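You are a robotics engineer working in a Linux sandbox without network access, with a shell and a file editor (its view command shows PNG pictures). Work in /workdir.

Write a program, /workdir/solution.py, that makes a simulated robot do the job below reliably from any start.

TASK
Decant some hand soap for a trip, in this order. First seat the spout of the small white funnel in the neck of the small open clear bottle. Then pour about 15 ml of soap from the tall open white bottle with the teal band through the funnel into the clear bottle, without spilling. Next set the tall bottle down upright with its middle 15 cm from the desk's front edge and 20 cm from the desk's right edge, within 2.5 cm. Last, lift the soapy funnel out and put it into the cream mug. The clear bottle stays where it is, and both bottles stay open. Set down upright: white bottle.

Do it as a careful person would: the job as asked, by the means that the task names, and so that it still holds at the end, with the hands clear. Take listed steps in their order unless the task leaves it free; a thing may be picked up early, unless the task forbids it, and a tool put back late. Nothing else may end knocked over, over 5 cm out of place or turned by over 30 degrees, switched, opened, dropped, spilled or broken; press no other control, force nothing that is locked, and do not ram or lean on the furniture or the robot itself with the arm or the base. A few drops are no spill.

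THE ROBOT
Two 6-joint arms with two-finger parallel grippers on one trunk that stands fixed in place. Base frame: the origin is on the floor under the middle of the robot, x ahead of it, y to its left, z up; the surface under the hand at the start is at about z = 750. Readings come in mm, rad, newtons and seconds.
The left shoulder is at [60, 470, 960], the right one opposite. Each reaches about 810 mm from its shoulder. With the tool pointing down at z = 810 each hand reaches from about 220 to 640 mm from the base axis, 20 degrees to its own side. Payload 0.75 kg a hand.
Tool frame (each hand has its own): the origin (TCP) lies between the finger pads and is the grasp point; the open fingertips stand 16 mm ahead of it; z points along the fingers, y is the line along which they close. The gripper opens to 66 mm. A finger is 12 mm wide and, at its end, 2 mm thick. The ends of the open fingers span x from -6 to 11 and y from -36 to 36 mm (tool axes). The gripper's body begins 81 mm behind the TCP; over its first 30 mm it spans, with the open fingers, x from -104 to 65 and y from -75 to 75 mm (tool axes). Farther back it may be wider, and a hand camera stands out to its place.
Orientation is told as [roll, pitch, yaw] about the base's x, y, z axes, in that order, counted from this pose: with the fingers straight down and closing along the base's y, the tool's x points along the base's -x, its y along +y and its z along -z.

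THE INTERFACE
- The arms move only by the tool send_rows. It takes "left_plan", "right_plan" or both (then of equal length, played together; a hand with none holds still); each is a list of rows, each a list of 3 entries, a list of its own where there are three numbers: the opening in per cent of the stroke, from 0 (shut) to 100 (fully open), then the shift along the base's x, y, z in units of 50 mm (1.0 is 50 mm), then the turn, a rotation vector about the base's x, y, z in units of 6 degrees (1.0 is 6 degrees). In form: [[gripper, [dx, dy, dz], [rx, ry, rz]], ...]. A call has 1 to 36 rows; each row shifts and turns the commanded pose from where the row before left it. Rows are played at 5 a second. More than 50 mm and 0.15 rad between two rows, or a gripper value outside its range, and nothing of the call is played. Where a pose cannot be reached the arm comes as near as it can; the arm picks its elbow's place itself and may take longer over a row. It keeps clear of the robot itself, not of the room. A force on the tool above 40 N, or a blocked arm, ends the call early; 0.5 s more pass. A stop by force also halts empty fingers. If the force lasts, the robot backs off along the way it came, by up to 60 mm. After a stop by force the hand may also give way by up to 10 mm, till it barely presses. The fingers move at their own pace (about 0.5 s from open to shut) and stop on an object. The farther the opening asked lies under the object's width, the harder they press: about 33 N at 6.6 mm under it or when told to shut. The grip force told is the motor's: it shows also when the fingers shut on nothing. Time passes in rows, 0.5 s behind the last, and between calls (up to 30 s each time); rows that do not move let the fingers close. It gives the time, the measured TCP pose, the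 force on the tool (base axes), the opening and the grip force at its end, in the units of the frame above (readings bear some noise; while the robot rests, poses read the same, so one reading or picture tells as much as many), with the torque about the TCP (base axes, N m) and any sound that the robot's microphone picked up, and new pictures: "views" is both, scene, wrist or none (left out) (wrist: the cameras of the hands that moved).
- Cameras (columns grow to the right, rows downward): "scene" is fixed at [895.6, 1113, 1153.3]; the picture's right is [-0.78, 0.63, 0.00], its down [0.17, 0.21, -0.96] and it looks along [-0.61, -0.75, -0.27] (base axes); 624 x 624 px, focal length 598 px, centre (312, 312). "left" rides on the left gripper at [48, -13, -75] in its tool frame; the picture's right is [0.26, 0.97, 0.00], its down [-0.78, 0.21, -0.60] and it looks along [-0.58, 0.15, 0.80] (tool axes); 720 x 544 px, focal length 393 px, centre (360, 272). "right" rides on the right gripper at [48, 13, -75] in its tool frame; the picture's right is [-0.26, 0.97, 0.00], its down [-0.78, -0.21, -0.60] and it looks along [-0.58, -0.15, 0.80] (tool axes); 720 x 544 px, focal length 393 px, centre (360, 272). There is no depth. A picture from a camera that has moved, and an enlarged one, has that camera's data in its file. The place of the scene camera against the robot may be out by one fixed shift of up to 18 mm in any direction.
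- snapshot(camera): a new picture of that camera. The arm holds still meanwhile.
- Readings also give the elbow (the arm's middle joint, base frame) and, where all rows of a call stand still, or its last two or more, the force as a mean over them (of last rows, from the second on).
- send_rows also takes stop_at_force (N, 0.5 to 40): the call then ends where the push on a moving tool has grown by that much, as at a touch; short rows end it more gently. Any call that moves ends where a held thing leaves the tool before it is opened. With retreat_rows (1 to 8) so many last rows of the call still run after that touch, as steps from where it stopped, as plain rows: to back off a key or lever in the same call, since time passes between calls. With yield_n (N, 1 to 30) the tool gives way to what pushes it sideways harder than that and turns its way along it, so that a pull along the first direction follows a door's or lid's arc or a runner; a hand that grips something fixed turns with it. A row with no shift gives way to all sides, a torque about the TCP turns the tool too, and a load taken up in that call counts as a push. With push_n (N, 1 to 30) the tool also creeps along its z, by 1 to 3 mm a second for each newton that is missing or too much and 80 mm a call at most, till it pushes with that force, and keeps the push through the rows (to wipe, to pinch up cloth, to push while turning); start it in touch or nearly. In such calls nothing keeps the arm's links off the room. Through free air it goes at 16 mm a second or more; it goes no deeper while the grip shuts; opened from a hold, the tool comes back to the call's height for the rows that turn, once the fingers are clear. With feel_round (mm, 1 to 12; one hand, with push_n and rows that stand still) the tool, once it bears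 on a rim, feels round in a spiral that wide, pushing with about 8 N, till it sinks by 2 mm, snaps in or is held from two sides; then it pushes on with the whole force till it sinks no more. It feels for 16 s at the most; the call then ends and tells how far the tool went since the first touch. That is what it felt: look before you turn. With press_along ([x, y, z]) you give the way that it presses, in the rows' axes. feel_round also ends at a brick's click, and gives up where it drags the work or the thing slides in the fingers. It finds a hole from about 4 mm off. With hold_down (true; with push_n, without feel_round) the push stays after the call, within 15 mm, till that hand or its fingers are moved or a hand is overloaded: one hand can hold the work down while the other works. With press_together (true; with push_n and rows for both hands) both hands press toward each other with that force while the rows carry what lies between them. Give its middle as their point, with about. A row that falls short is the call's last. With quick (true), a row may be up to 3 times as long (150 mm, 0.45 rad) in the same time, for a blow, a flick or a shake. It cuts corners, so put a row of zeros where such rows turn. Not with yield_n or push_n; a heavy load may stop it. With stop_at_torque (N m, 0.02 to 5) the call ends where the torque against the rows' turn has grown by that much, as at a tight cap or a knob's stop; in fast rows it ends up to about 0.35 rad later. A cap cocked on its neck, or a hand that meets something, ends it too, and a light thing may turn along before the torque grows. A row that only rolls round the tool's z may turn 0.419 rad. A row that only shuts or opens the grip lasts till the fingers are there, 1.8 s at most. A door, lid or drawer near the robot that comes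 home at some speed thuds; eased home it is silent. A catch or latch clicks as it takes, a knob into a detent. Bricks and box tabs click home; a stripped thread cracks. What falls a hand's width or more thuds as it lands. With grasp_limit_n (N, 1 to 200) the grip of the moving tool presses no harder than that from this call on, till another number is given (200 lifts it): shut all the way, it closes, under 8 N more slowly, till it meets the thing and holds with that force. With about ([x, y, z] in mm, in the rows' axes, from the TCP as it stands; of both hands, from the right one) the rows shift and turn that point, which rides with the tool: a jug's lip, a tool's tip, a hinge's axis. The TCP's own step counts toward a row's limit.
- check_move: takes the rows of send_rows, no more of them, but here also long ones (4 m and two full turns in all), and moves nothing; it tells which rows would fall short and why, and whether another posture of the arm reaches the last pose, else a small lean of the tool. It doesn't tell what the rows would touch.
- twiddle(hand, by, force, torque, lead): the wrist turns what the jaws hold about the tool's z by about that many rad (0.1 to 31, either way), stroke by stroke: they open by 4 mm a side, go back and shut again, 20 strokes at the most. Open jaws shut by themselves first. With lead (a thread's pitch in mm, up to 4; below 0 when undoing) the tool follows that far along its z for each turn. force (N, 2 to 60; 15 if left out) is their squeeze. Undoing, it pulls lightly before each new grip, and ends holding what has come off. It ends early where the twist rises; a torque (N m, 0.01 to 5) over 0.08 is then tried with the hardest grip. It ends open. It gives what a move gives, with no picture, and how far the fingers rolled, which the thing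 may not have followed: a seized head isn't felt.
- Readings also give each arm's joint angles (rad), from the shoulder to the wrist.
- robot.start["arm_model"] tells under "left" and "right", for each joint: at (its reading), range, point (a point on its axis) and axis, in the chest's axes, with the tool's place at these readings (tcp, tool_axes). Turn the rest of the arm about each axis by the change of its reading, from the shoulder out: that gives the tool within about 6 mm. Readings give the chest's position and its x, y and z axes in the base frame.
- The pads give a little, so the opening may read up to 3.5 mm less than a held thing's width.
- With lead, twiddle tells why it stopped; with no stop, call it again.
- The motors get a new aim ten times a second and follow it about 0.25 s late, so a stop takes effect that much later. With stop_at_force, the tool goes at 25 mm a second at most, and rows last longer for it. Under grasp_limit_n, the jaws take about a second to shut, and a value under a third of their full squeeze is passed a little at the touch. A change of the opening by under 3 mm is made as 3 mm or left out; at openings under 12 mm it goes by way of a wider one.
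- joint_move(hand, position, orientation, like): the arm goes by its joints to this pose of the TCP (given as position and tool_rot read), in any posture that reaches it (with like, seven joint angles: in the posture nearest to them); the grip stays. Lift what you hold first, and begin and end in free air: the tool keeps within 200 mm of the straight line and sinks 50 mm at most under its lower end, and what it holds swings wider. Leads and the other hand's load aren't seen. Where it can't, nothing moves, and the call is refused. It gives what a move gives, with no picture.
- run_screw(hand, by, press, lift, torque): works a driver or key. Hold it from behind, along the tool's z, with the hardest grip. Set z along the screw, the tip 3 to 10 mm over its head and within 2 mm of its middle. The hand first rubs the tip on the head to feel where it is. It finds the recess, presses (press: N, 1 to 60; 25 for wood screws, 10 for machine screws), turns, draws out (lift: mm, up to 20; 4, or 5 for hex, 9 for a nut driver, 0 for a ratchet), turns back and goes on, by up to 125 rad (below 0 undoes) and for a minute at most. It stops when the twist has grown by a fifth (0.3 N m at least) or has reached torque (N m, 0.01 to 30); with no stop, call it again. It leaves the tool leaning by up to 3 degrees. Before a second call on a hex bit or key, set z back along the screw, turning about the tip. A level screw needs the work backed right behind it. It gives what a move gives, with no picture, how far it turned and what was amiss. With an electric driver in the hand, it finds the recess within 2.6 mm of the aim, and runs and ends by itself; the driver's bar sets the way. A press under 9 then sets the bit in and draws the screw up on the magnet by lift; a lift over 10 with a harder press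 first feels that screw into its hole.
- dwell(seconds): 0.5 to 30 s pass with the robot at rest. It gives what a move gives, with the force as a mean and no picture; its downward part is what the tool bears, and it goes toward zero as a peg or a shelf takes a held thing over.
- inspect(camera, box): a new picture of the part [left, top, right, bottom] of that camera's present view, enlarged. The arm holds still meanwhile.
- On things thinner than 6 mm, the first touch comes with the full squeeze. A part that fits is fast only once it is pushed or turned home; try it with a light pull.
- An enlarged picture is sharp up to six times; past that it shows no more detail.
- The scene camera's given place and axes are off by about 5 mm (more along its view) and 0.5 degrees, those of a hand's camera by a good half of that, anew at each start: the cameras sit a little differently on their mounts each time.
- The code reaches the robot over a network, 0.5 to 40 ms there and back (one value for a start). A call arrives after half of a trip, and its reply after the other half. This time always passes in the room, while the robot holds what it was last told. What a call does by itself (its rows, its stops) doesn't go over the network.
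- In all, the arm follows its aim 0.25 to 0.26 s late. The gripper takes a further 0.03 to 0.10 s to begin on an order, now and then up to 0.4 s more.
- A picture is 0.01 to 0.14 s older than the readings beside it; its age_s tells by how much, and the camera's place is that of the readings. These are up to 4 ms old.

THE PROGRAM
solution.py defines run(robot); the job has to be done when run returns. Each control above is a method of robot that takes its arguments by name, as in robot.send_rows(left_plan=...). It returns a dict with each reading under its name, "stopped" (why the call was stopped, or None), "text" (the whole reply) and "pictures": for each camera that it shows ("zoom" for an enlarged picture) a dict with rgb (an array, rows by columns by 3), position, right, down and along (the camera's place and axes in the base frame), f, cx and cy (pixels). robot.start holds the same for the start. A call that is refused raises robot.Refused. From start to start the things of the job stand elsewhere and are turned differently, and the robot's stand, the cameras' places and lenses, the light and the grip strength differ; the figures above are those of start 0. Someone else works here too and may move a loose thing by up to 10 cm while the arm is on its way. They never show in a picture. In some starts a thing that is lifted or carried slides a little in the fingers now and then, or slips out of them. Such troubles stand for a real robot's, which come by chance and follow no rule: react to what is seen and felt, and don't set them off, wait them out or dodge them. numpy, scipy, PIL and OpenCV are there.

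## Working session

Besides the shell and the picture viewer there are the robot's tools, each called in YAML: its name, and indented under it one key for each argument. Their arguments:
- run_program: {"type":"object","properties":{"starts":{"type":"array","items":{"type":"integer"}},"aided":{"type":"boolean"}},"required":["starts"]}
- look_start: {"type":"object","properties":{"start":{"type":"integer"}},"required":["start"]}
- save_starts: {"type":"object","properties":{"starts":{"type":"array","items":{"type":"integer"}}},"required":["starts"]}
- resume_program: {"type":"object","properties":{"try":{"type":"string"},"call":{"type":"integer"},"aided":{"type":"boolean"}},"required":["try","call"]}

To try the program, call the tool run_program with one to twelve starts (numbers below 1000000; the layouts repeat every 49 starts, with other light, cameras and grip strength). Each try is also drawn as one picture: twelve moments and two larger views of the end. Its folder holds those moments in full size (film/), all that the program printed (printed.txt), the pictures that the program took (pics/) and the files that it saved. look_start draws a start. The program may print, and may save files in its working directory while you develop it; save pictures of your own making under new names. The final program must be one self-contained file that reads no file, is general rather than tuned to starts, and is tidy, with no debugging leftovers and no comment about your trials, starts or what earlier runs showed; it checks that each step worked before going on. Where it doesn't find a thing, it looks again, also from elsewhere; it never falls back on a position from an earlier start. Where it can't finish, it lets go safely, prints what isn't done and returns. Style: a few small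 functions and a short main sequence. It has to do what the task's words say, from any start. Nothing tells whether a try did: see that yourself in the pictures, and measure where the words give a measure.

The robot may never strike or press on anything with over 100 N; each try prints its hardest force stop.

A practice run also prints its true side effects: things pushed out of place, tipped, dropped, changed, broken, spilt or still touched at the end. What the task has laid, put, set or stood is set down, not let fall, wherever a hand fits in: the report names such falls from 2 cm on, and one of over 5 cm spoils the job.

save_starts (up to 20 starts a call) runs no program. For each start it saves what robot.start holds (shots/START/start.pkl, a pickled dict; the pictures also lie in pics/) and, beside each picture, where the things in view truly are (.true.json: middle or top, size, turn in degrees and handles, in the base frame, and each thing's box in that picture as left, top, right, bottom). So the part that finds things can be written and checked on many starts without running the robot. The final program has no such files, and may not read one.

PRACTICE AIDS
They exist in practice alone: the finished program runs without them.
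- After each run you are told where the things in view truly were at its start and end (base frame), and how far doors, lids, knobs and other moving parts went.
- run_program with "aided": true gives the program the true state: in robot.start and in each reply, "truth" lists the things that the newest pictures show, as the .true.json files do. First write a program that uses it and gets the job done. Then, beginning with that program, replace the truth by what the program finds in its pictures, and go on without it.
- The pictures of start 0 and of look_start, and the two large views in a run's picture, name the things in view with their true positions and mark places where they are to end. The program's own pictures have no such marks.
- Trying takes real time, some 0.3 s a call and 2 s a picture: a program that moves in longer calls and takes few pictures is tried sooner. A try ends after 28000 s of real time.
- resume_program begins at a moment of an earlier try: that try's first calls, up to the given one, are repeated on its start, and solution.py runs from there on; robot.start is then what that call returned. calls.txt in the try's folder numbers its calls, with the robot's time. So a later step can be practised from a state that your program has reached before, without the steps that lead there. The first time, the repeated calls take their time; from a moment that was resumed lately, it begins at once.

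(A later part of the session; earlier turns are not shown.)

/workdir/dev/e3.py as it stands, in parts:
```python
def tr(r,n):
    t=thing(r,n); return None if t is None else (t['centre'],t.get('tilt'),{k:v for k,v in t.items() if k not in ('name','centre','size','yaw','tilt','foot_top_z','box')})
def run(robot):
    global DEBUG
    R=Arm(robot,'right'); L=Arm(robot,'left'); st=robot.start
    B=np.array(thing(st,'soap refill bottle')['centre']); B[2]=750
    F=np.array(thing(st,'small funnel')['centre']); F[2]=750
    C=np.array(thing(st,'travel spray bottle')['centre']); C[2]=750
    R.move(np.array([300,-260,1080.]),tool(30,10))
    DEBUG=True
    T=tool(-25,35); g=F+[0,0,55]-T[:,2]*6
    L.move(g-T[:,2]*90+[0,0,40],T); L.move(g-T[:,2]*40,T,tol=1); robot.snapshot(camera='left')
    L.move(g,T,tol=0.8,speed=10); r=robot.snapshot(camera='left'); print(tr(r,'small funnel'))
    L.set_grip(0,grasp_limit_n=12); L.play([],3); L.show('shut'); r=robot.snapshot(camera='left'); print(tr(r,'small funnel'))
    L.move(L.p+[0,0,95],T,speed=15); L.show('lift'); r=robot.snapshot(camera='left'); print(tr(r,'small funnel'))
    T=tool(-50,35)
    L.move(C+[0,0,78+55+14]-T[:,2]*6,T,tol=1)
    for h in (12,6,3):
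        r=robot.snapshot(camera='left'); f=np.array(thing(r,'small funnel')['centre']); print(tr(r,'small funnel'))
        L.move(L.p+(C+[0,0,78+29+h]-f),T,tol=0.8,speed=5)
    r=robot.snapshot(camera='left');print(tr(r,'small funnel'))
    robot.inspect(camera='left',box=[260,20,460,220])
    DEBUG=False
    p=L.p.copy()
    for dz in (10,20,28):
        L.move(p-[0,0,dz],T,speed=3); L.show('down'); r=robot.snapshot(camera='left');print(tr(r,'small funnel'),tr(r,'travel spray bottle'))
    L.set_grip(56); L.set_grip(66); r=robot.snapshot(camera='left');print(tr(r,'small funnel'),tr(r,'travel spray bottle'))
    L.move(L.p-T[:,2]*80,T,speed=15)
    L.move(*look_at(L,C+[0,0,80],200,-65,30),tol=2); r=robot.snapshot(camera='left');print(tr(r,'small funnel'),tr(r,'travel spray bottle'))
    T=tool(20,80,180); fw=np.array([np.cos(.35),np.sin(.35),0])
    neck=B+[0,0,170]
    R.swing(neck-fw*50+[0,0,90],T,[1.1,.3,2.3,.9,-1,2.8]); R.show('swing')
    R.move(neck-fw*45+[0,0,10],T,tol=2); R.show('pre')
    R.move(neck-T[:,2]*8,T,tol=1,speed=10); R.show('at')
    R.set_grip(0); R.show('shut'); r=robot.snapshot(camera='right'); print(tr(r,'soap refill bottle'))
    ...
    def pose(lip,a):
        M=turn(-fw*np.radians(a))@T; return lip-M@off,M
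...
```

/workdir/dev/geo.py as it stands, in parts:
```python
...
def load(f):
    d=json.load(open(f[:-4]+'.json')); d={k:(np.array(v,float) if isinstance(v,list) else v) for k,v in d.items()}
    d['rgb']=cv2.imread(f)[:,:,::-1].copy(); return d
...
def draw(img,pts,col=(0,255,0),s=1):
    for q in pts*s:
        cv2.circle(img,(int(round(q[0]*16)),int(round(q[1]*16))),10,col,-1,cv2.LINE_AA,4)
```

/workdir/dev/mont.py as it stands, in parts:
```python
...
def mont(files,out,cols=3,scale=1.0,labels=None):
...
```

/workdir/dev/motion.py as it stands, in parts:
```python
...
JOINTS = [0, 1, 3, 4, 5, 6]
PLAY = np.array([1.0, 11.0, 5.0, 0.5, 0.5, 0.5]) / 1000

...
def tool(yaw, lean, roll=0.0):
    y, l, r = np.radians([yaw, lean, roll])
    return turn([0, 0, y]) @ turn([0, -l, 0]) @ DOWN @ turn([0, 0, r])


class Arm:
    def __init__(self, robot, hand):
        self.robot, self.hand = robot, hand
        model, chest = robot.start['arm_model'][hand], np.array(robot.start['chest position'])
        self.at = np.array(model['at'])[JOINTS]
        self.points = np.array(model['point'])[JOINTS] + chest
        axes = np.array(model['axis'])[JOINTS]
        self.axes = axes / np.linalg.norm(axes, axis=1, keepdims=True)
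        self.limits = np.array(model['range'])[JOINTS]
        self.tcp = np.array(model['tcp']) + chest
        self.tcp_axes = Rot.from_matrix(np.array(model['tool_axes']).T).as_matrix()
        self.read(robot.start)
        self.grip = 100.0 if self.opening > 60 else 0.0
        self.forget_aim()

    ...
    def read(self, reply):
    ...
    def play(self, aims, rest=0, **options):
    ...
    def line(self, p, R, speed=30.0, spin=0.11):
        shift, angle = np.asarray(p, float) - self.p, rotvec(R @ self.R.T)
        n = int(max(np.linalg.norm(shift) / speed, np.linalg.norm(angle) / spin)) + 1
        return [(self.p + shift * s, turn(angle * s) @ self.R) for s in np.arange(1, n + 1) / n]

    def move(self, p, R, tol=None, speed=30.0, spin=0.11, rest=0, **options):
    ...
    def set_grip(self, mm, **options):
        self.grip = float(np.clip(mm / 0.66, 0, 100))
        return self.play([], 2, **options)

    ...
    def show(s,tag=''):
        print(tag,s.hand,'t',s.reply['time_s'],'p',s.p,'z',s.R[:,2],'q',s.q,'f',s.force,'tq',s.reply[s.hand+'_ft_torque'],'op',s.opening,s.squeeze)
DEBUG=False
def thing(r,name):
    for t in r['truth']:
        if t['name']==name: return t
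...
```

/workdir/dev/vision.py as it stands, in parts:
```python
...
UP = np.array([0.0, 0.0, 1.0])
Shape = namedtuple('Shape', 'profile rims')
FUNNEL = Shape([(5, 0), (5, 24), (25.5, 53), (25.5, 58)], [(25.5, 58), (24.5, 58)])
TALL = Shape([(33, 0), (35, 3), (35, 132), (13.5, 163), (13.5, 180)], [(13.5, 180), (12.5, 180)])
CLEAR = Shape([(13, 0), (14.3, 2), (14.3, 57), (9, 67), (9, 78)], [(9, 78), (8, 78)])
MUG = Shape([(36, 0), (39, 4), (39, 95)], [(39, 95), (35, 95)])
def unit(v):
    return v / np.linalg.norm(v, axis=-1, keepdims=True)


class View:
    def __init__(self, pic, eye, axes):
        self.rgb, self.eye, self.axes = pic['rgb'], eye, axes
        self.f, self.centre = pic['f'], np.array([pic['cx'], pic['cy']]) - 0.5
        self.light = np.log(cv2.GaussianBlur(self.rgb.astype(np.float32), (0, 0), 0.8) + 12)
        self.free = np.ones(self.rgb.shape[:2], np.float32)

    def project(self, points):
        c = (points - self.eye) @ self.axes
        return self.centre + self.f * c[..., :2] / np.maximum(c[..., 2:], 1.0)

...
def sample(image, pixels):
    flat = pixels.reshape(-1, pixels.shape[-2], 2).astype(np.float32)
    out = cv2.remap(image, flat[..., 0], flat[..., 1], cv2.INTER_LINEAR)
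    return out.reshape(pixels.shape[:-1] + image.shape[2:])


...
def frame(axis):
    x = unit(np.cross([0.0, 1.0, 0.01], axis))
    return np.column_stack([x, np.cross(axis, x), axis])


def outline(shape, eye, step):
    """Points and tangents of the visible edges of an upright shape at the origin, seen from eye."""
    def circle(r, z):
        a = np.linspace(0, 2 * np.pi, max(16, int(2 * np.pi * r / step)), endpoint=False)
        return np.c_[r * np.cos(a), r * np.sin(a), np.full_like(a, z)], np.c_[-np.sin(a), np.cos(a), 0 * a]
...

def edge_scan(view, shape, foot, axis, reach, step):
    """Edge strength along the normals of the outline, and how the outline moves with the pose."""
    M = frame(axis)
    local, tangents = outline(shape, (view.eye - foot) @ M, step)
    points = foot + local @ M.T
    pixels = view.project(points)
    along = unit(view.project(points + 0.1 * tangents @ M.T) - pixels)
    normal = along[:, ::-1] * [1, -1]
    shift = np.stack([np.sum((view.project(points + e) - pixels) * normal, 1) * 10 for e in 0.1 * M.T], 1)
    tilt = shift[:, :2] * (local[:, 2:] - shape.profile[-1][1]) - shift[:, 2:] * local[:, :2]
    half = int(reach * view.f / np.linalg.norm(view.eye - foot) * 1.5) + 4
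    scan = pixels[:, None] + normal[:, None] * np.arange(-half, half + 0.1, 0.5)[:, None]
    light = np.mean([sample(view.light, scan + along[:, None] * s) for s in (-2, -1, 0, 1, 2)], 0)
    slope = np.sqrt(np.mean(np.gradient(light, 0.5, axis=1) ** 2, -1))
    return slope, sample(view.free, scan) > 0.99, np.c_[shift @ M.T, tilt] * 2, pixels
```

View /workdir/dev/m.png

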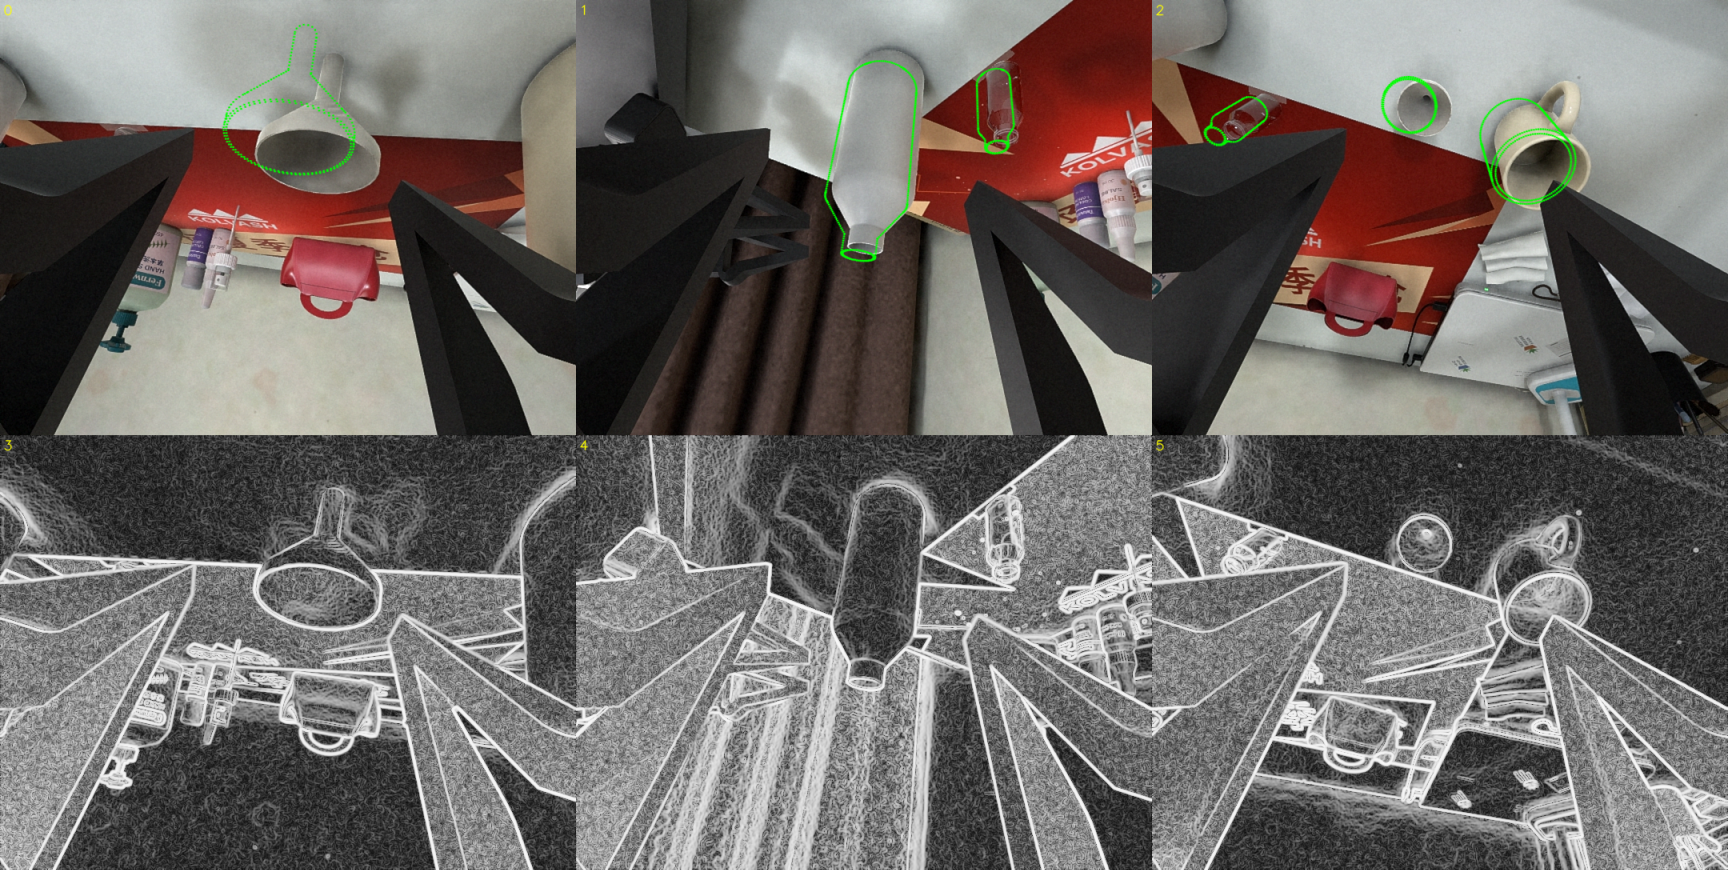

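```bash
cd /workdir; python3 - <<'E'
s=open('dev/vision.py').read()
s=s.replace("self.light = np.log(cv2.GaussianBlur(self.rgb.astype(np.float32), (0, 0), 0.8) + 12)",
"self.light = cv2.GaussianBlur(self.rgb.astype(np.float32), (0, 0), 0.7)")
i=s.index('def edge_scan')
s=s[:i]+'''def edge_scan(view, shape, foot, axis, reach):
    """Edge strength along the normals of an outline (half-pixel steps), and how it moves with the pose."""
    M = frame(axis)
    scale = view.f / np.linalg.norm(view.eye - foot - axis * shape.profile[-1][1] / 2)
    local, tangents = outline(shape, (view.eye - foot) @ M, max(shape.profile[-1][1] / 60, 3 / scale))
    points = foot + local @ M.T
    pixels = view.project(points)
    along = unit(view.project(points + 0.1 * tangents @ M.T) - pixels + 1e-9)
    normal = along[:, ::-1] * [1, -1]
    shift = np.stack([np.sum((view.project(points + e) - pixels) * normal, 1) * 10 for e in 0.1 * M.T], 1)
    tilt = shift[:, :2] * (local[:, 2:] - shape.profile[-1][1]) - shift[:, 2:] * local[:, :2]
    half = int(reach * scale) + 8
    scan = pixels[:, None] + normal[:, None] * np.arange(-half, half + 0.1, 0.5)[:, None]
    light = np.mean([sample(view.light, scan + along[:, None] * s) for s in (-2, -1, 0, 1, 2)], 0)
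    slope = np.sqrt(np.mean(np.gradient(light, 0.5, axis=1) ** 2, -1))
    seen = sample(view.free, scan) > 0.99
    edge = slope ** 2 / (slope ** 2 + 2.0 ** 2) * (slope / (maximum_filter1d(slope, 7, axis=1) + 1e-6)) ** 2
    edge = np.where(seen, edge - 0.7 * uniform_filter1d(edge, 25, axis=1), 0.1)
    return edge.astype(np.float32), slope * seen, 2 * np.c_[shift @ M.T, tilt], pixels


def lookup(table, offsets):
    n, width = table.shape
    columns = np.clip(np.rint(offsets + width // 2), 0, width - 1).astype(np.int32)
    return table[np.arange(n), columns]


def fit(views, shape, foot, spread, axis=UP, lean=0.0):
    """Pose of a shape near a guess: a shrinking random search over the edges, then least squares."""
    rng, height = np.random.default_rng(0), shape.profile[-1][1]
    sigma = np.r_[np.broadcast_to(spread, 3), lean, lean] + 1e-6
    foot, total = np.array(foot, float), np.zeros(5)
    for share in (1.0, 0.3, 0, 0):
        scans = [edge_scan(v, shape, foot, axis, 2.5 * share * sigma[:3].max()) for v in views]
        best = np.zeros(5)
        if share:
            J = np.vstack([s[2] for s in scans])
            size = share * np.sqrt(np.mean((J * sigma) ** 2) * 5)
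            tries = rng.normal(size=(2500, 5)) * sigma * share
            for blur in np.geomspace(max(size / 5, 1.5), 1.0, 6):
                tries = tries.astype(np.float32)
                score = sum(lookup(gaussian_filter1d(e, blur, axis=1), tries @ j.T.astype(np.float32)).sum(1) for e, _, j, _ in scans)
                score = score - 0.5 * np.sum(((tries + total) / sigma) ** 2, 1)
                elite = tries[np.argsort(-score)[:30]]
                cover = np.linalg.inv(J.T @ J / len(J) / blur ** 2 + np.diag(16 / (share * sigma) ** 2))
                tries = np.vstack([elite, np.repeat(elite, 25, 0) + rng.normal(size=(750, 5)) @ np.linalg.cholesky(cover).T])
            best = elite[0].astype(float)
        else:
            J, miss, weight = [], [], []
            for edge, slope, j, _ in scans:
                mid = edge.shape[1] // 2
                k = mid - 3 + np.argmax(slope[:, mid - 3:mid + 4], 1)
                a, b, c = (slope[np.arange(len(k)), k + d] for d in (-1, 0, 1))
                miss.append(k - mid + np.clip((c - a) / (2 * (2 * b - a - c) + 1e-6), -0.5, 0.5))
                weight.append(((b >= a) & (b >= c) & (a > 0) & (c > 0)) * b ** 2 / (b ** 2 + 4))
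                J.append(j)
            J, miss, weight = np.vstack(J), np.concatenate(miss), np.concatenate(weight)
            for _ in range(3):
                w = weight / (1 + ((miss - J @ best) / 1.5) ** 2) / 4
                best = np.linalg.solve(J.T * w @ J + np.diag(sigma ** -2), J.T * w @ miss - total / sigma ** 2)
        total += best
        top = foot + height * axis + best[:3]
        axis = unit(axis + frame(axis)[:, :2] @ best[3:])
        foot = top - height * axis
    seen = np.concatenate([s[1][:, s[1].shape[1] // 2] > 0 for s in scans])
    edges = np.concatenate([s[0][:, s[0].shape[1] // 2 - 1:s[0].shape[1] // 2 + 2].max(1) for s in scans])
    return Fit(foot, axis, float(edges[seen].sum() / max(seen.sum(), 0.5 * len(seen))))
'''
s=s.replace("Shape = namedtuple(","from scipy.ndimage import gaussian_filter1d, maximum_filter1d, uniform_filter1d\nFit = namedtuple('Fit', 'foot axis score')\nShape = namedtuple(")
open('dev/vision.py','w').write(s)
E
cat > dev/t6.py <<'E'
import sys,glob,time; sys.path.insert(0,'dev')
from vision import *; import geo; from mont import mont
from scipy.spatial.transform import Rotation as Rot
np.set_printoptions(precision=2,suppress=True,linewidth=200)
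def view(f):
    p=geo.load(f); return View(p,p['position'],Rot.from_matrix(np.array([p['right'],p['down'],p['along']]).T).as_matrix())
ims=[]
for f,shapes in (('runs/007_start1/pics/009_left.png',[(FUNNEL,(372,129,750))]),('runs/006_start1/pics/018_left.png',[(CLEAR,(437,-39,750)),(TALL,(356,-108,750))]),('shots/1/pics/000_left.png',[(CLEAR,(437,-39,750)),(FUNNEL,(372,129,750)),(MUG,(388,253,750))])):
    v=view(f); im=np.clip(v.rgb[:,:,::-1]*1.4,0,255).astype(np.uint8)
    for s,ft in shapes:
        t=time.time(); r=fit([v],s,ft,9,lean=0.04); print(r.foot-ft,r.axis,round(r.score,2),round(time.time()-t,2))
        px=edge_scan(v,s,r.foot,r.axis,1)[3]; geo.draw(im,px[::2])
    ims.append(im)
mont(ims,'dev/m.png',3,0.9)
E
python3 dev/t6.py
```

```text
[11.12 12.18  4.64] [-0.02 -0.04  1.  ] 0.54 0.15
[  8.2    4.72 -11.84] [ 0.02 -0.03  1.  ] 0.63 0.04
[  2.05   9.48 -12.04] [-0. -0.  1.] 0.47 0.07
[1.89 5.75 3.46] [ 0.   -0.01  1.  ] 0.28 0.04
[ 3.82 14.6  -1.44] [-0.06  0.    1.  ] 0.64 0.04
[ 1.46 18.54  0.14] [ 0.03 -0.05  1.  ] 0.48 0.06
```

View /workdir/dev/m.png

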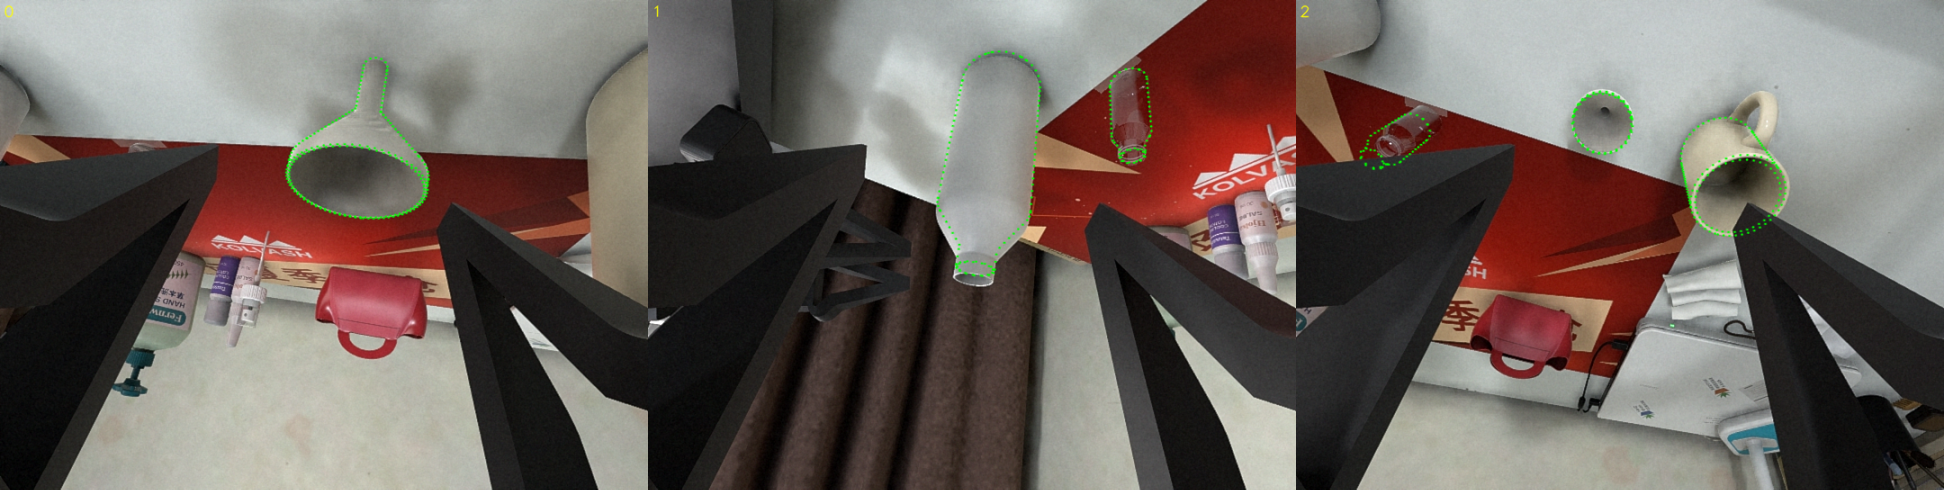

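```bash
cd /workdir; python3 - <<'E'
s=open('dev/e3.py').read()
a=s.index("    DEBUG=True"); b=s.index("    DEBUG=False")
s=s[:a]+'''    def see(A):
        r=robot.snapshot(camera=A.hand); p=r['pictures'][A.hand]
        return r,View(p,p['position'],Rot.from_matrix(np.array([p['right'],p['down'],p['along']]).T).as_matrix())
    T=tool(-40,28); g=F+[0,0,55]-T[:,2]*6
    L.move(g-T[:,2]*90+[0,0,40],T); L.move(g-T[:,2]*45,T,tol=1); r,v=see(L); f=fit([v],FUNNEL,F,10,lean=0.04); print(f)
    g=f.foot+f.axis*55-T[:,2]*6
    L.move(g-T[:,2]*28,T,tol=1); r,v=see(L); f=fit([v],FUNNEL,f.foot,4,lean=0.04); print(f)
    g=f.foot+f.axis*55-T[:,2]*6
    L.move(g,T,tol=0.8,speed=5); r=robot.snapshot(camera='left'); print(tr(r,'small funnel'))
    L.set_grip(0,grasp_limit_n=12); L.play([],3); L.show('shut'); r=robot.snapshot(camera='left'); print(tr(r,'small funnel'))
    L.move(L.p+[0,0,95],T,speed=15); L.show('lift'); r=robot.snapshot(camera='left'); print(tr(r,'small funnel'))
    T=tool(-50,28)
    L.move(C+[0,0,78+55+14]-T[:,2]*6,T,tol=1)
    for h in (12,6,3):
        r=robot.snapshot(camera='left'); f=np.array(thing(r,'small funnel')['centre']); print(tr(r,'small funnel'))
        L.move(L.p+(C+[0,0,78+29+h]-f),T,tol=0.8,speed=5)
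    r=robot.snapshot(camera='left');print(tr(r,'small funnel'))
    robot.inspect(camera='left',box=[230,0,490,200])
'''+s[b:]
open('dev/e3.py','w').write(s)
E
cat dev/motion.py dev/vision.py dev/e3.py > solution.py
```

```text
(no output)
```

run_program:
  starts: [1]
  aided: true

```text
start 1: the program ran to its end; ended at 72 s after 79 calls; force stops 0; side effects: travel tipped; refill tipped; travel was pushed out of place; refill is still touched; picture: runs/008_start1/film.png
truly, at the start (base frame, mm): small funnel middle [372.0, 129.0, 779.0], turned 49.0 degrees; travel spray bottle middle [437.0, -39.0, 789.0], turned -177.0 degrees; soap refill bottle middle [356.0, -108.0, 840.0], turned 47.0 degrees; desk front top [270.0, 280.0, 750.0], turned -90.0 degrees; mug middle [369.0, 252.0, 797.0], turned -177.0 degrees; refill cap middle [450.0, -230.0, 759.0], turned -90.0 degrees; clear sprayer hood middle [570.0, 1.0, 836.0], turned -90.0 degrees; sprayer button middle [570.0, 1.0, 837.0], slid to -0.0 (shut 0.0, open 4.0); sprayer top middle [570.0, 1.0, 790.0], turned -90.0 degrees; hand soap pump middle [676.0, -186.0, 937.0], slid to -0.0 (shut 0.0, open 13.0); hand soap bottle collar middle [684.0, -193.0, 836.0], turned -132.0 degrees; pointed cap middle [677.0, -65.0, 841.0], turned -90.0 degrees; right desk drawer middle [340.0, -3.0, 649.0], slid to 0.0 (shut 0.0, open 350.0); round cap middle [683.0, -99.0, 829.0], turned -82.0 degrees; crumpled tissue middle [572.0, 319.0, 757.0], its own corners [[505.0, 332.0, 760.0], [558.0, 255.0, 758.0], [638.0, 299.0, 756.0], [603.0, 386.0, 755.0]], 74% lying open; hand soap bottle middle [684.0, -193.0, 828.0], turned -132.0 degrees
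truly, at the end (base frame, mm): small funnel middle [393.0, -11.0, 779.0], turned 40.0 degrees; travel spray bottle middle [504.0, -32.0, 764.0], turned 56.0 degrees; soap refill bottle middle [468.0, -121.0, 859.0], turned 36.0 degrees; mug middle [369.0, 252.0, 797.0], turned -177.0 degrees; clear sprayer hood middle [570.0, 1.0, 836.0], turned -90.0 degrees; sprayer button middle [570.0, 1.0, 837.0], slid to -0.0 (shut 0.0, open 4.0); sprayer top middle [570.0, 1.0, 790.0], turned -90.0 degrees; refill cap middle [450.0, -230.0, 759.0], turned -90.0 degrees; right desk drawer middle [340.0, -3.0, 649.0], slid to 0.0 (shut 0.0, open 350.0); pointed cap middle [677.0, -65.0, 841.0], turned -90.0 degrees; round cap middle [683.0, -99.0, 829.0], turned -82.0 degrees; saline bottle middle [677.0, -65.0, 787.0], turned -90.0 degrees; hand soap pump middle [676.0, -186.0, 937.0], slid to -0.0 (shut 0.0, open 13.0); hand soap bottle collar middle [684.0, -193.0, 836.0], turned -132.0 degrees; hand soap bottle middle [684.0, -193.0, 828.0], turned -132.0 degrees; leather pouch middle [703.0, 98.0, 789.0]
truly, parts that move: sprayer button slides from 0 (shut) to 4 (open) mm: -0 at the start, -0 to -0 on the way, -0 at the end; hand soap pump slides from 0 (shut) to 13 (open) mm: -0 at the start, -0 to -0 on the way, -0 at the end; right desk drawer slides from 0 (shut) to 350 (open) mm: 0 at the start, 0 to 0 on the way, 0 at the end
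Fit(foot=array([376.53, 141.05, 750.68]), axis=array([ 0.  , -0.04,  1.  ]), score=0.5573893371439758)
Fit(foot=array([376.24, 140.49, 750.06]), axis=array([ 0.01, -0.04,  1.  ]), score=0.5760352481858002)
([372.0, 129.0, 779.0], 0, {})
shut left t 19.4 p [372.9 140.9 809.7] z [ 0.35 -0.3  -0.89] q [ 0.84  0.39  2.05 -0.28  0.23  0.39] f [ 7.1 -9.  -0.8] tq [0.19, 0.05, 0.0] op 50.5 9.6
([373.0, 131.0, 779.0], 2, {})
lift left t 21.4 p [377.9 144.1 904.3] z [ 0.37 -0.29 -0.88] q [ 0.84  0.18  1.97 -0.18  0.52  0.29] f [-0.7  1.4 -9.5] tq [-0.23, -0.26, -0.12] op 50.5 9.6
([379.0, 134.0, 874.0], 1, {})
([436.0, -47.0, 869.0], 1, {})
([436.0, -39.0, 871.0], 1, {})
([437.0, -40.0, 863.0], 1, {})
([437.0, -39.0, 860.0], 1, {})
down left t 38.6 p [438.9 -29.3 889.9] z [ 0.32 -0.37 -0.87] q [ 0.93  0.72  1.13 -0.05  0.79  0.09] f [ 4.1 -6.   5. ] tq [0.38, 0.3, 0.0] op 50.5 9.7
([439.0, -41.0, 859.0], 2, {}) ([437.0, -39.0, 789.0], 0, {})
down left t 40.5 p [439.2 -31.7 886.9] z [ 0.32 -0.39 -0.87] q [ 0.93  0.72  1.15 -0.04  0.75  0.08] f [ 7.2 -9.7 12.4] tq [0.35, 0.07, -0.01] op 50.8 10.1
([439.0, -42.0, 857.0], 1, {}) ([437.0, -40.0, 789.0], 1, {})
down left t 42.9 p [433.4 -24.9 850.9] z [ 0.29 -0.34 -0.9 ] q [ 0.93  0.76  1.17 -0.04  0.75  0.09] f [ 3.1 -4.8  5.8] tq [0.1, 0.12, 0.01] op 46.2 9.6
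([450.0, -45.0, 845.0], 53, {}) ([451.0, -48.0, 791.0], 23, {})
([393.0, -11.0, 779.0], 180, {}) ([504.0, -32.0, 764.0], 91, {})
([393.0, -11.0, 779.0], 180, {}) ([504.0, -32.0, 764.0], 91, {})
swing right t 55.4 p [ 309.4 -124.3 1009.8] z [ 0.93  0.34 -0.17] q [ 1.34  0.05  2.31  1.27 -1.04  2.39] f [2.5 1.6 6.4] tq [-0.14, 0.15, 0.35] op 66.0 0.1
pre right t 58.9 p [ 314.1 -123.6  930. ] z [ 0.93  0.34 -0.17] q [ 1.33  0.3   2.35  1.11 -1.15  2.7 ] f [ -0.8  -2.  -12.3] tq [0.09, -0.41, -0.08] op 66.0 0.0
at right t 60.9 p [ 349.1 -110.2  921.3] z [ 0.93  0.34 -0.17] q [ 1.23  0.37  2.26  1.02 -1.1   2.71] f [-2.7 -7.6  5.7] tq [0.01, -0.08, -0.19] op 66.0 0.2
shut right t 62.1 p [ 349.  -109.5  920.8] z [ 0.93  0.34 -0.17] q [ 1.23  0.37  2.26  1.02 -1.1   2.71] f [ -2.4 -10.8   5.6] tq [0.12, -0.11, 0.08] op 27.3 33.2
([356.0, -108.0, 840.0], 0, {})
([468.0, -121.0, 859.0], 55, {})
off [ 10.27 -12.03   5.37]
```

```bash
cd /workdir; cat > dev/e4.py <<'E'
def run(robot):
    R=Arm(robot,'right'); L=Arm(robot,'left'); log=[]
    R.move(np.array([300,-300,1060.]),tool(30,10))
    for A,p,T in ((L,[440,30,960.],tool(-50,28)),(R,[420,-250,960.],tool(10,20))):
        A.move(np.array(p),T,rest=3)
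        def step(d,tag,rest=0):
            A.play([A.aim+d],rest); log.append((A.hand,tag,A.aim.copy(),A.q.copy(),A.reply['time_s']))
        u=np.array([1.5,4,3,3,3,3])/1000
        for s in [1]*14+[-1]*16+[1]*16: step(u*s,'all')
        for k in range(3): step(u*0,'rest',5)
        for j in range(6):
            for s in [-2]*7+[2]*7: step(u*s*np.eye(6)[j],'j%d'%j)
        rng=np.random.default_rng(1)
        for k in range(40): step(u*rng.normal(size=6)*4,'rand',k%2*2)
    pickle.dump(log,open('log.pkl','wb'))
E
cat dev/motion.py dev/e4.py > solution.py
```

```text
(no output)
```

run_program:
  starts: [2]

```text
start 2: the program ran to its end; ended at 282 s after 349 calls; force stops 0; side effects: none; picture: runs/009_start2/film.png
truly, at the start (base frame, mm): small funnel middle [392.0, 174.0, 779.0], turned 169.0 degrees; travel spray bottle middle [446.0, 17.0, 789.0], turned -49.0 degrees; soap refill bottle middle [344.0, -110.0, 840.0], turned 13.0 degrees; desk front top [270.0, 280.0, 750.0], turned -90.0 degrees; mug middle [305.0, 318.0, 797.0], turned -91.0 degrees; clear sprayer hood middle [570.0, 1.0, 836.0], turned -90.0 degrees; sprayer button middle [570.0, 1.0, 837.0], slid to -0.0 (shut 0.0, open 4.0); sprayer top middle [570.0, 1.0, 790.0], turned -90.0 degrees; refill cap middle [450.0, -230.0, 759.0], turned -90.0 degrees; hand soap pump middle [676.0, -186.0, 937.0], slid to -0.0 (shut 0.0, open 13.0); pointed cap middle [677.0, -65.0, 841.0], turned -90.0 degrees; hand soap bottle collar middle [684.0, -193.0, 836.0], turned -132.0 degrees; round cap middle [683.0, -99.0, 829.0], turned -82.0 degrees; saline bottle middle [677.0, -65.0, 787.0], turned -90.0 degrees; cooling lotion bottle middle [683.0, -99.0, 788.0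], turned -82.0 degrees; hand soap bottle middle [684.0, -193.0, 828.0], turned -132.0 degrees
truly, at the end (base frame, mm): small funnel middle [392.0, 174.0, 779.0], turned 169.0 degrees; travel spray bottle middle [446.0, 17.0, 789.0], turned -49.0 degrees; soap refill bottle middle [344.0, -110.0, 840.0], turned 13.0 degrees; desk front top [270.0, 280.0, 750.0], turned -90.0 degrees; mug middle [305.0, 318.0, 797.0], turned -91.0 degrees; clear sprayer hood middle [570.0, 1.0, 836.0], turned -90.0 degrees; sprayer button middle [570.0, 1.0, 837.0], slid to -0.0 (shut 0.0, open 4.0); refill cap middle [450.0, -230.0, 759.0], turned -90.0 degrees; hand soap pump middle [676.0, -186.0, 937.0], slid to -0.0 (shut 0.0, open 13.0); sprayer top middle [570.0, 1.0, 790.0], turned -90.0 degrees; hand soap bottle collar middle [684.0, -193.0, 836.0], turned -132.0 degrees; pointed cap middle [677.0, -65.0, 841.0], turned -90.0 degrees; hand soap bottle middle [684.0, -193.0, 828.0], turned -132.0 degrees; round cap middle [683.0, -99.0, 829.0], turned -82.0 degrees; saline bottle middle [677.0, -65.0, 787.0], turned -90.0 degrees; cooling lotion bottle middle [683.0, -99.0, 788.0], turned -82.0 degrees
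truly, parts that move: sprayer button slides from 0 (shut) to 4 (open) mm: -0 at the start, -0 to -0 on the way, -0 at the end; hand soap pump slides from 0 (shut) to 13 (open) mm: -0 at the start, -0 to -0 on the way, -0 at the end
```

```bash
cd /workdir; cat > dev/plot.py <<'E'
import cv2,numpy as np
COL=[(200,0,0),(0,0,220),(0,150,0),(0,140,200),(180,0,180),(0,0,0)]
def plot(series,title='',w=800,h=170,ylim=None):
    im=np.full((h,w,3),255,np.uint8); series=[(np.arange(len(s)),np.array(s,float)) if not isinstance(s,tuple) else (np.array(s[0],float),np.array(s[1],float)) for s in series]
    X=np.concatenate([s[0] for s in series]);Y=np.concatenate([s[1] for s in series])
    x0,x1=np.nanmin(X),np.nanmax(X)+1e-9; y0,y1=ylim or (np.nanmin(Y),np.nanmax(Y)+1e-9)
    for y in np.linspace(y0,y1,5):
        py=int(h-14-(y-y0)/(y1-y0)*(h-28)); cv2.line(im,(40,py),(w,py),(220,220,220)); cv2.putText(im,'%.3g'%y,(0,py+4),0,0.36,(0,0,0))
    for x in np.linspace(x0,x1,6): cv2.putText(im,'%.4g'%x,(int(30+(x-x0)/(x1-x0)*(w-65)),h-2),0,0.36,(0,0,0))
    for k,(x,y) in enumerate(series):
        ok=np.isfinite(y); p=np.c_[40+(x-x0)/(x1-x0)*(w-50),h-14-(np.clip(y,y0,y1)-y0)/(y1-y0)*(h-28)][ok].astype(np.int32)
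        cv2.polylines(im,[p],False,COL[k%6],1,cv2.LINE_AA)
        for q in p: cv2.circle(im,tuple(int(v) for v in q),1,COL[k%6],-1)
    cv2.putText(im,title,(50,11),0,0.42,(0,0,0)); return im
E
python3 - <<'E'
import sys; sys.path.insert(0,'dev')
from plot import *; import pickle
log=pickle.load(open('runs/009_start2/log.pkl','rb')); cols=[]
for h in ('left','right'):
    A=np.array([l[2] for l in log if l[0]==h]);Q=np.array([l[3] for l in log if l[0]==h])
    cols.append(np.vstack([plot([(A[:,j]-Q[0,j])*1000,(Q[:,j]-Q[0,j])*1000,(A[:,j]-Q[:,j])*1000],f'{h} j{j} aim(blue) q(red) lead(green)',900,190,(-55,55)) for j in range(6)]))
cv2.imwrite('dev/m.png',np.hstack(cols))
E
```

```text
(no output)
```

View /workdir/dev/m.png

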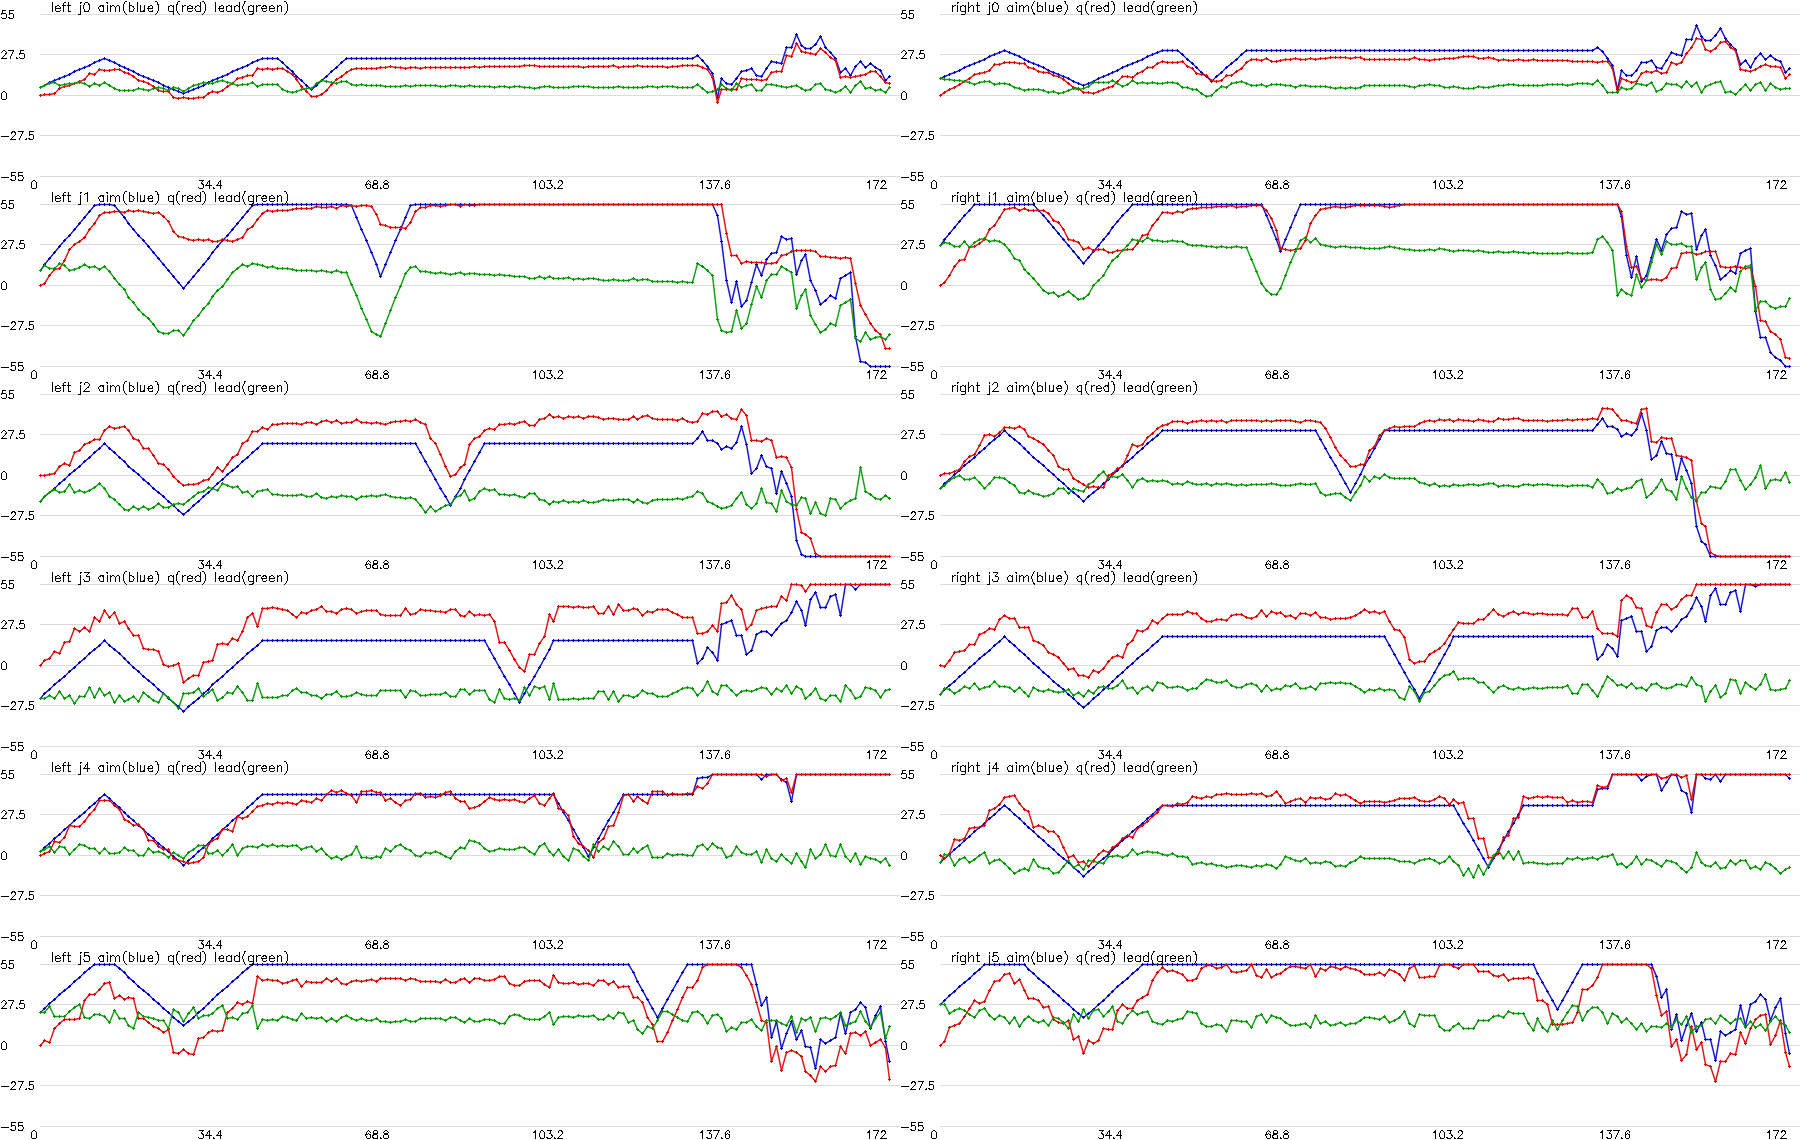

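```bash
cd /workdir; python3 - <<'E'
s=open('dev/motion.py').read()
s=s.replace("PLAY = np.array([1.0, 11.0, 5.0, 0.5, 0.5, 0.5]) / 1000","PLAY = np.array([1.5, 19.0, 6.0, 1.0, 1.5, 1.0]) / 1000")
open('dev/motion.py','w').write(s)
s=open('dev/e3.py').read()
a=s.index("    L.move(C+[0,0,78+55+14]"); b=s.index("    L.set_grip(56)")
s=s[:a]+'''    L.move(C+[0,0,78+55+30]-T[:,2]*6,T,tol=1)
    for h in (22,14,8,4):
        r=robot.snapshot(camera='left'); f=np.array(thing(r,'small funnel')['centre']); print(tr(r,'small funnel'))
        p=L.p+(C+[0,0,78+29+h]-f); L.move(p,T,speed=3); print(L.p-p)
    r=robot.snapshot(camera='left');print(tr(r,'small funnel'))
    robot.inspect(camera='left',box=[230,0,490,200])
    for dz in (2,4,6,8,12,16,20,24,27,30,32):
        L.move(p-[0,0,dz],T,speed=3); print(dz,L.p-p,L.force)
        if dz in (8,27,30,32): r=robot.snapshot(camera='left');print(tr(r,'small funnel'),tr(r,'travel spray bottle'))
'''+s[b:]
open('dev/e3.py','w').write(s)
E
cat dev/motion.py dev/vision.py dev/e3.py > solution.py
```

```text
(no output)
```

run_program:
  starts: [1]
  aided: true

```text
start 1: the program ran to its end; ended at 369 s after 119 calls; force stops 1, the hardest at 51 N; side effects: funnel was dragged, not carried; picture: runs/010_start1/film.png
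truly, at the start (base frame, mm): small funnel middle [372.0, 129.0, 779.0], turned 49.0 degrees; travel spray bottle middle [437.0, -39.0, 789.0], turned -177.0 degrees; soap refill bottle middle [356.0, -108.0, 840.0], turned 47.0 degrees; desk front top [270.0, 280.0, 750.0], turned -90.0 degrees; mug middle [369.0, 252.0, 797.0], turned -177.0 degrees; refill cap middle [450.0, -230.0, 759.0], turned -90.0 degrees; clear sprayer hood middle [570.0, 1.0, 836.0], turned -90.0 degrees; sprayer button middle [570.0, 1.0, 837.0], slid to -0.0 (shut 0.0, open 4.0); sprayer top middle [570.0, 1.0, 790.0], turned -90.0 degrees; hand soap pump middle [676.0, -186.0, 937.0], slid to -0.0 (shut 0.0, open 13.0); hand soap bottle collar middle [684.0, -193.0, 836.0], turned -132.0 degrees; pointed cap middle [677.0, -65.0, 841.0], turned -90.0 degrees; right desk drawer middle [340.0, -3.0, 649.0], slid to 0.0 (shut 0.0, open 350.0); round cap middle [683.0, -99.0, 829.0], turned -82.0 degrees; crumpled tissue middle [572.0, 319.0, 757.0], its own corners [[505.0, 332.0, 760.0], [558.0, 255.0, 758.0], [638.0, 299.0, 756.0], [603.0, 386.0, 755.0]], 74% lying open; hand soap bottle middle [684.0, -193.0, 828.0], turned -132.0 degrees
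truly, at the end (base frame, mm): small funnel middle [299.0, 184.0, 765.0], turned 156.0 degrees; travel spray bottle middle [437.0, -39.0, 789.0], turned -177.0 degrees; soap refill bottle middle [256.0, 50.0, 840.0], turned 38.0 degrees; mug middle [369.0, 252.0, 797.0], turned -177.0 degrees; clear sprayer hood middle [570.0, 1.0, 836.0], turned -90.0 degrees; sprayer button middle [570.0, 1.0, 837.0], slid to -0.0 (shut 0.0, open 4.0); sprayer top middle [570.0, 1.0, 790.0], turned -90.0 degrees; refill cap middle [450.0, -230.0, 759.0], turned -90.0 degrees; pointed cap middle [677.0, -65.0, 841.0], turned -90.0 degrees; round cap middle [683.0, -99.0, 829.0], turned -82.0 degrees; right desk drawer middle [340.0, -3.0, 649.0], slid to 0.0 (shut 0.0, open 350.0); saline bottle middle [677.0, -65.0, 787.0], turned -90.0 degrees; hand soap pump middle [676.0, -186.0, 937.0], slid to -0.0 (shut 0.0, open 13.0); hand soap bottle collar middle [684.0, -193.0, 836.0], turned -132.0 degrees; hand soap bottle middle [684.0, -193.0, 828.0], turned -132.0 degrees; leather pouch middle [703.0, 98.0, 789.0]
truly, parts that move: sprayer button slides from 0 (shut) to 4 (open) mm: -0 at the start, -0 to -0 on the way, -0 at the end; hand soap pump slides from 0 (shut) to 13 (open) mm: -0 at the start, -0 to -0 on the way, -0 at the end; right desk drawer slides from 0 (shut) to 350 (open) mm: 0 at the start, 0 to 0 on the way, 0 at the end
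rray([354.79, 123.75, 733.18]), axis=array([0.02, 0.01, 1.  ]), score=0.10425064517205294)
([299.0, 184.0, 765.0], 69, {})
shut left t 26.3 p [352.4 128.3 789.5] z [ 0.36 -0.3  -0.88] q [ 0.91  0.43  2.07 -0.56  0.19  0.74] f [-0.8  1.   4.4] tq [-0.18, -0.01, -0.01] op 0.3 0.1
([299.0, 184.0, 765.0], 69, {})
lift left t 28.3 p [354.8 128.7 887.1] z [ 0.36 -0.3  -0.88] q [ 0.9   0.2   2.01 -0.22  0.45  0.38] f [-0.6  1.1 -9.1] tq [-0.3, -0.24, -0.04] op 0.3 0.2
([299.0, 184.0, 765.0], 69, {})
([299.0, 184.0, 765.0], 69, {})
[-124.3  181.5  -72.8]
([299.0, 184.0, 765.0], 69, {})
[-141.4  204.   -76.8]
([299.0, 184.0, 765.0], 69, {})
[-170.2  258.3 -110.6]
([299.0, 184.0, 765.0], 69, {})
[-207.8  315.2 -122.9]
([299.0, 184.0, 765.0], 69, {})
2 [-361.9  553.2 -234.7] [ 4.  -6.1 -8.8]
4 [-353.3  545.4 -222.6] [  0.3  -5.1 -11.9]
6 [-242.   364.3 -147.8] [ 0.3  0.3 -6.6]
8 [-152.9  217.7  -90.9] [-2.8  3.5 -2.4]
([299.0, 184.0, 765.0], 69, {}) ([437.0, -39.0, 789.0], 0, {})
12 [-130.1  186.2  -94.3] [ 11.  -16.2   2.2]
16 [-129.9  186.1  -75.7] [-6.   9.7 -0.5]
20 [-128.   182.7 -111. ] [ 4.9 -7.9 -3.3]
24 [-124.8  181.3  -77.3] [-1.9  2.9  3.4]
27 [-136.1  207.6 -126.4] [-4.9  8.  -2.6]
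([299.0, 184.0, 765.0], 69, {}) ([437.0, -39.0, 789.0], 0, {})
30 [-122.6  188.5 -102.4] [-3.3  3.2  2.1]
([299.0, 184.0, 765.0], 69, {}) ([437.0, -39.0, 789.0], 0, {})
32 [-122.3  173.  -123.6] [-0.4  1.1  0.2]
([299.0, 184.0, 765.0], 69, {}) ([437.0, -39.0, 789.0], 0, {})
([299.0, 184.0, 765.0], 69, {}) ([437.0, -39.0, 789.0], 0, {})
STOPPED stopped in row 9 (left hand): the force on the tool passed its limit at 51 N (the readings are from after the stop); the commanded pose is now the measured one
([299.0, 184.0, 765.0], 69, {}) ([437.0, -39.0, 789.0], 0, {})
swing right t 353.3 p [ 309.8 -124.7 1009.5] z [ 0.92  0.34 -0.18] q [ 1.34  0.04  2.31  1.27 -1.03  2.38] f [2.2 0.9 6.2] tq [-0.07, 0.19, 0.38] op 66.0 0.1
pre right t 355.3 p [ 313.5 -123.3  931.4] z [ 0.93  0.34 -0.17] q [ 1.33  0.3   2.35  1.11 -1.15  2.7 ] f [ -1.4   1.1 -10.8] tq [0.12, -0.26, -0.29] op 66.0 0.0
at right t 357.3 p [ 348.4 -110.5  922.1] z [ 0.92  0.34 -0.17] q [ 1.23  0.37  2.27  1.02 -1.09  2.71] f [ -2.   -0.2 -11.7] tq [0.14, -0.23, -0.28] op 66.0 0.1
shut right t 358.7 p [ 349.  -109.2  923.5] z [ 0.92  0.35 -0.17] q [ 1.23  0.37  2.26  1.01 -1.09  2.71] f [-0.3  1.  -9.5] tq [0.02, 0.03, 0.02] op 0.0 25.9
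([256.0, 50.0, 840.0], 0, {})
([256.0, 50.0, 840.0], 0, {})
off [  7.54 -11.71   5.87]
```

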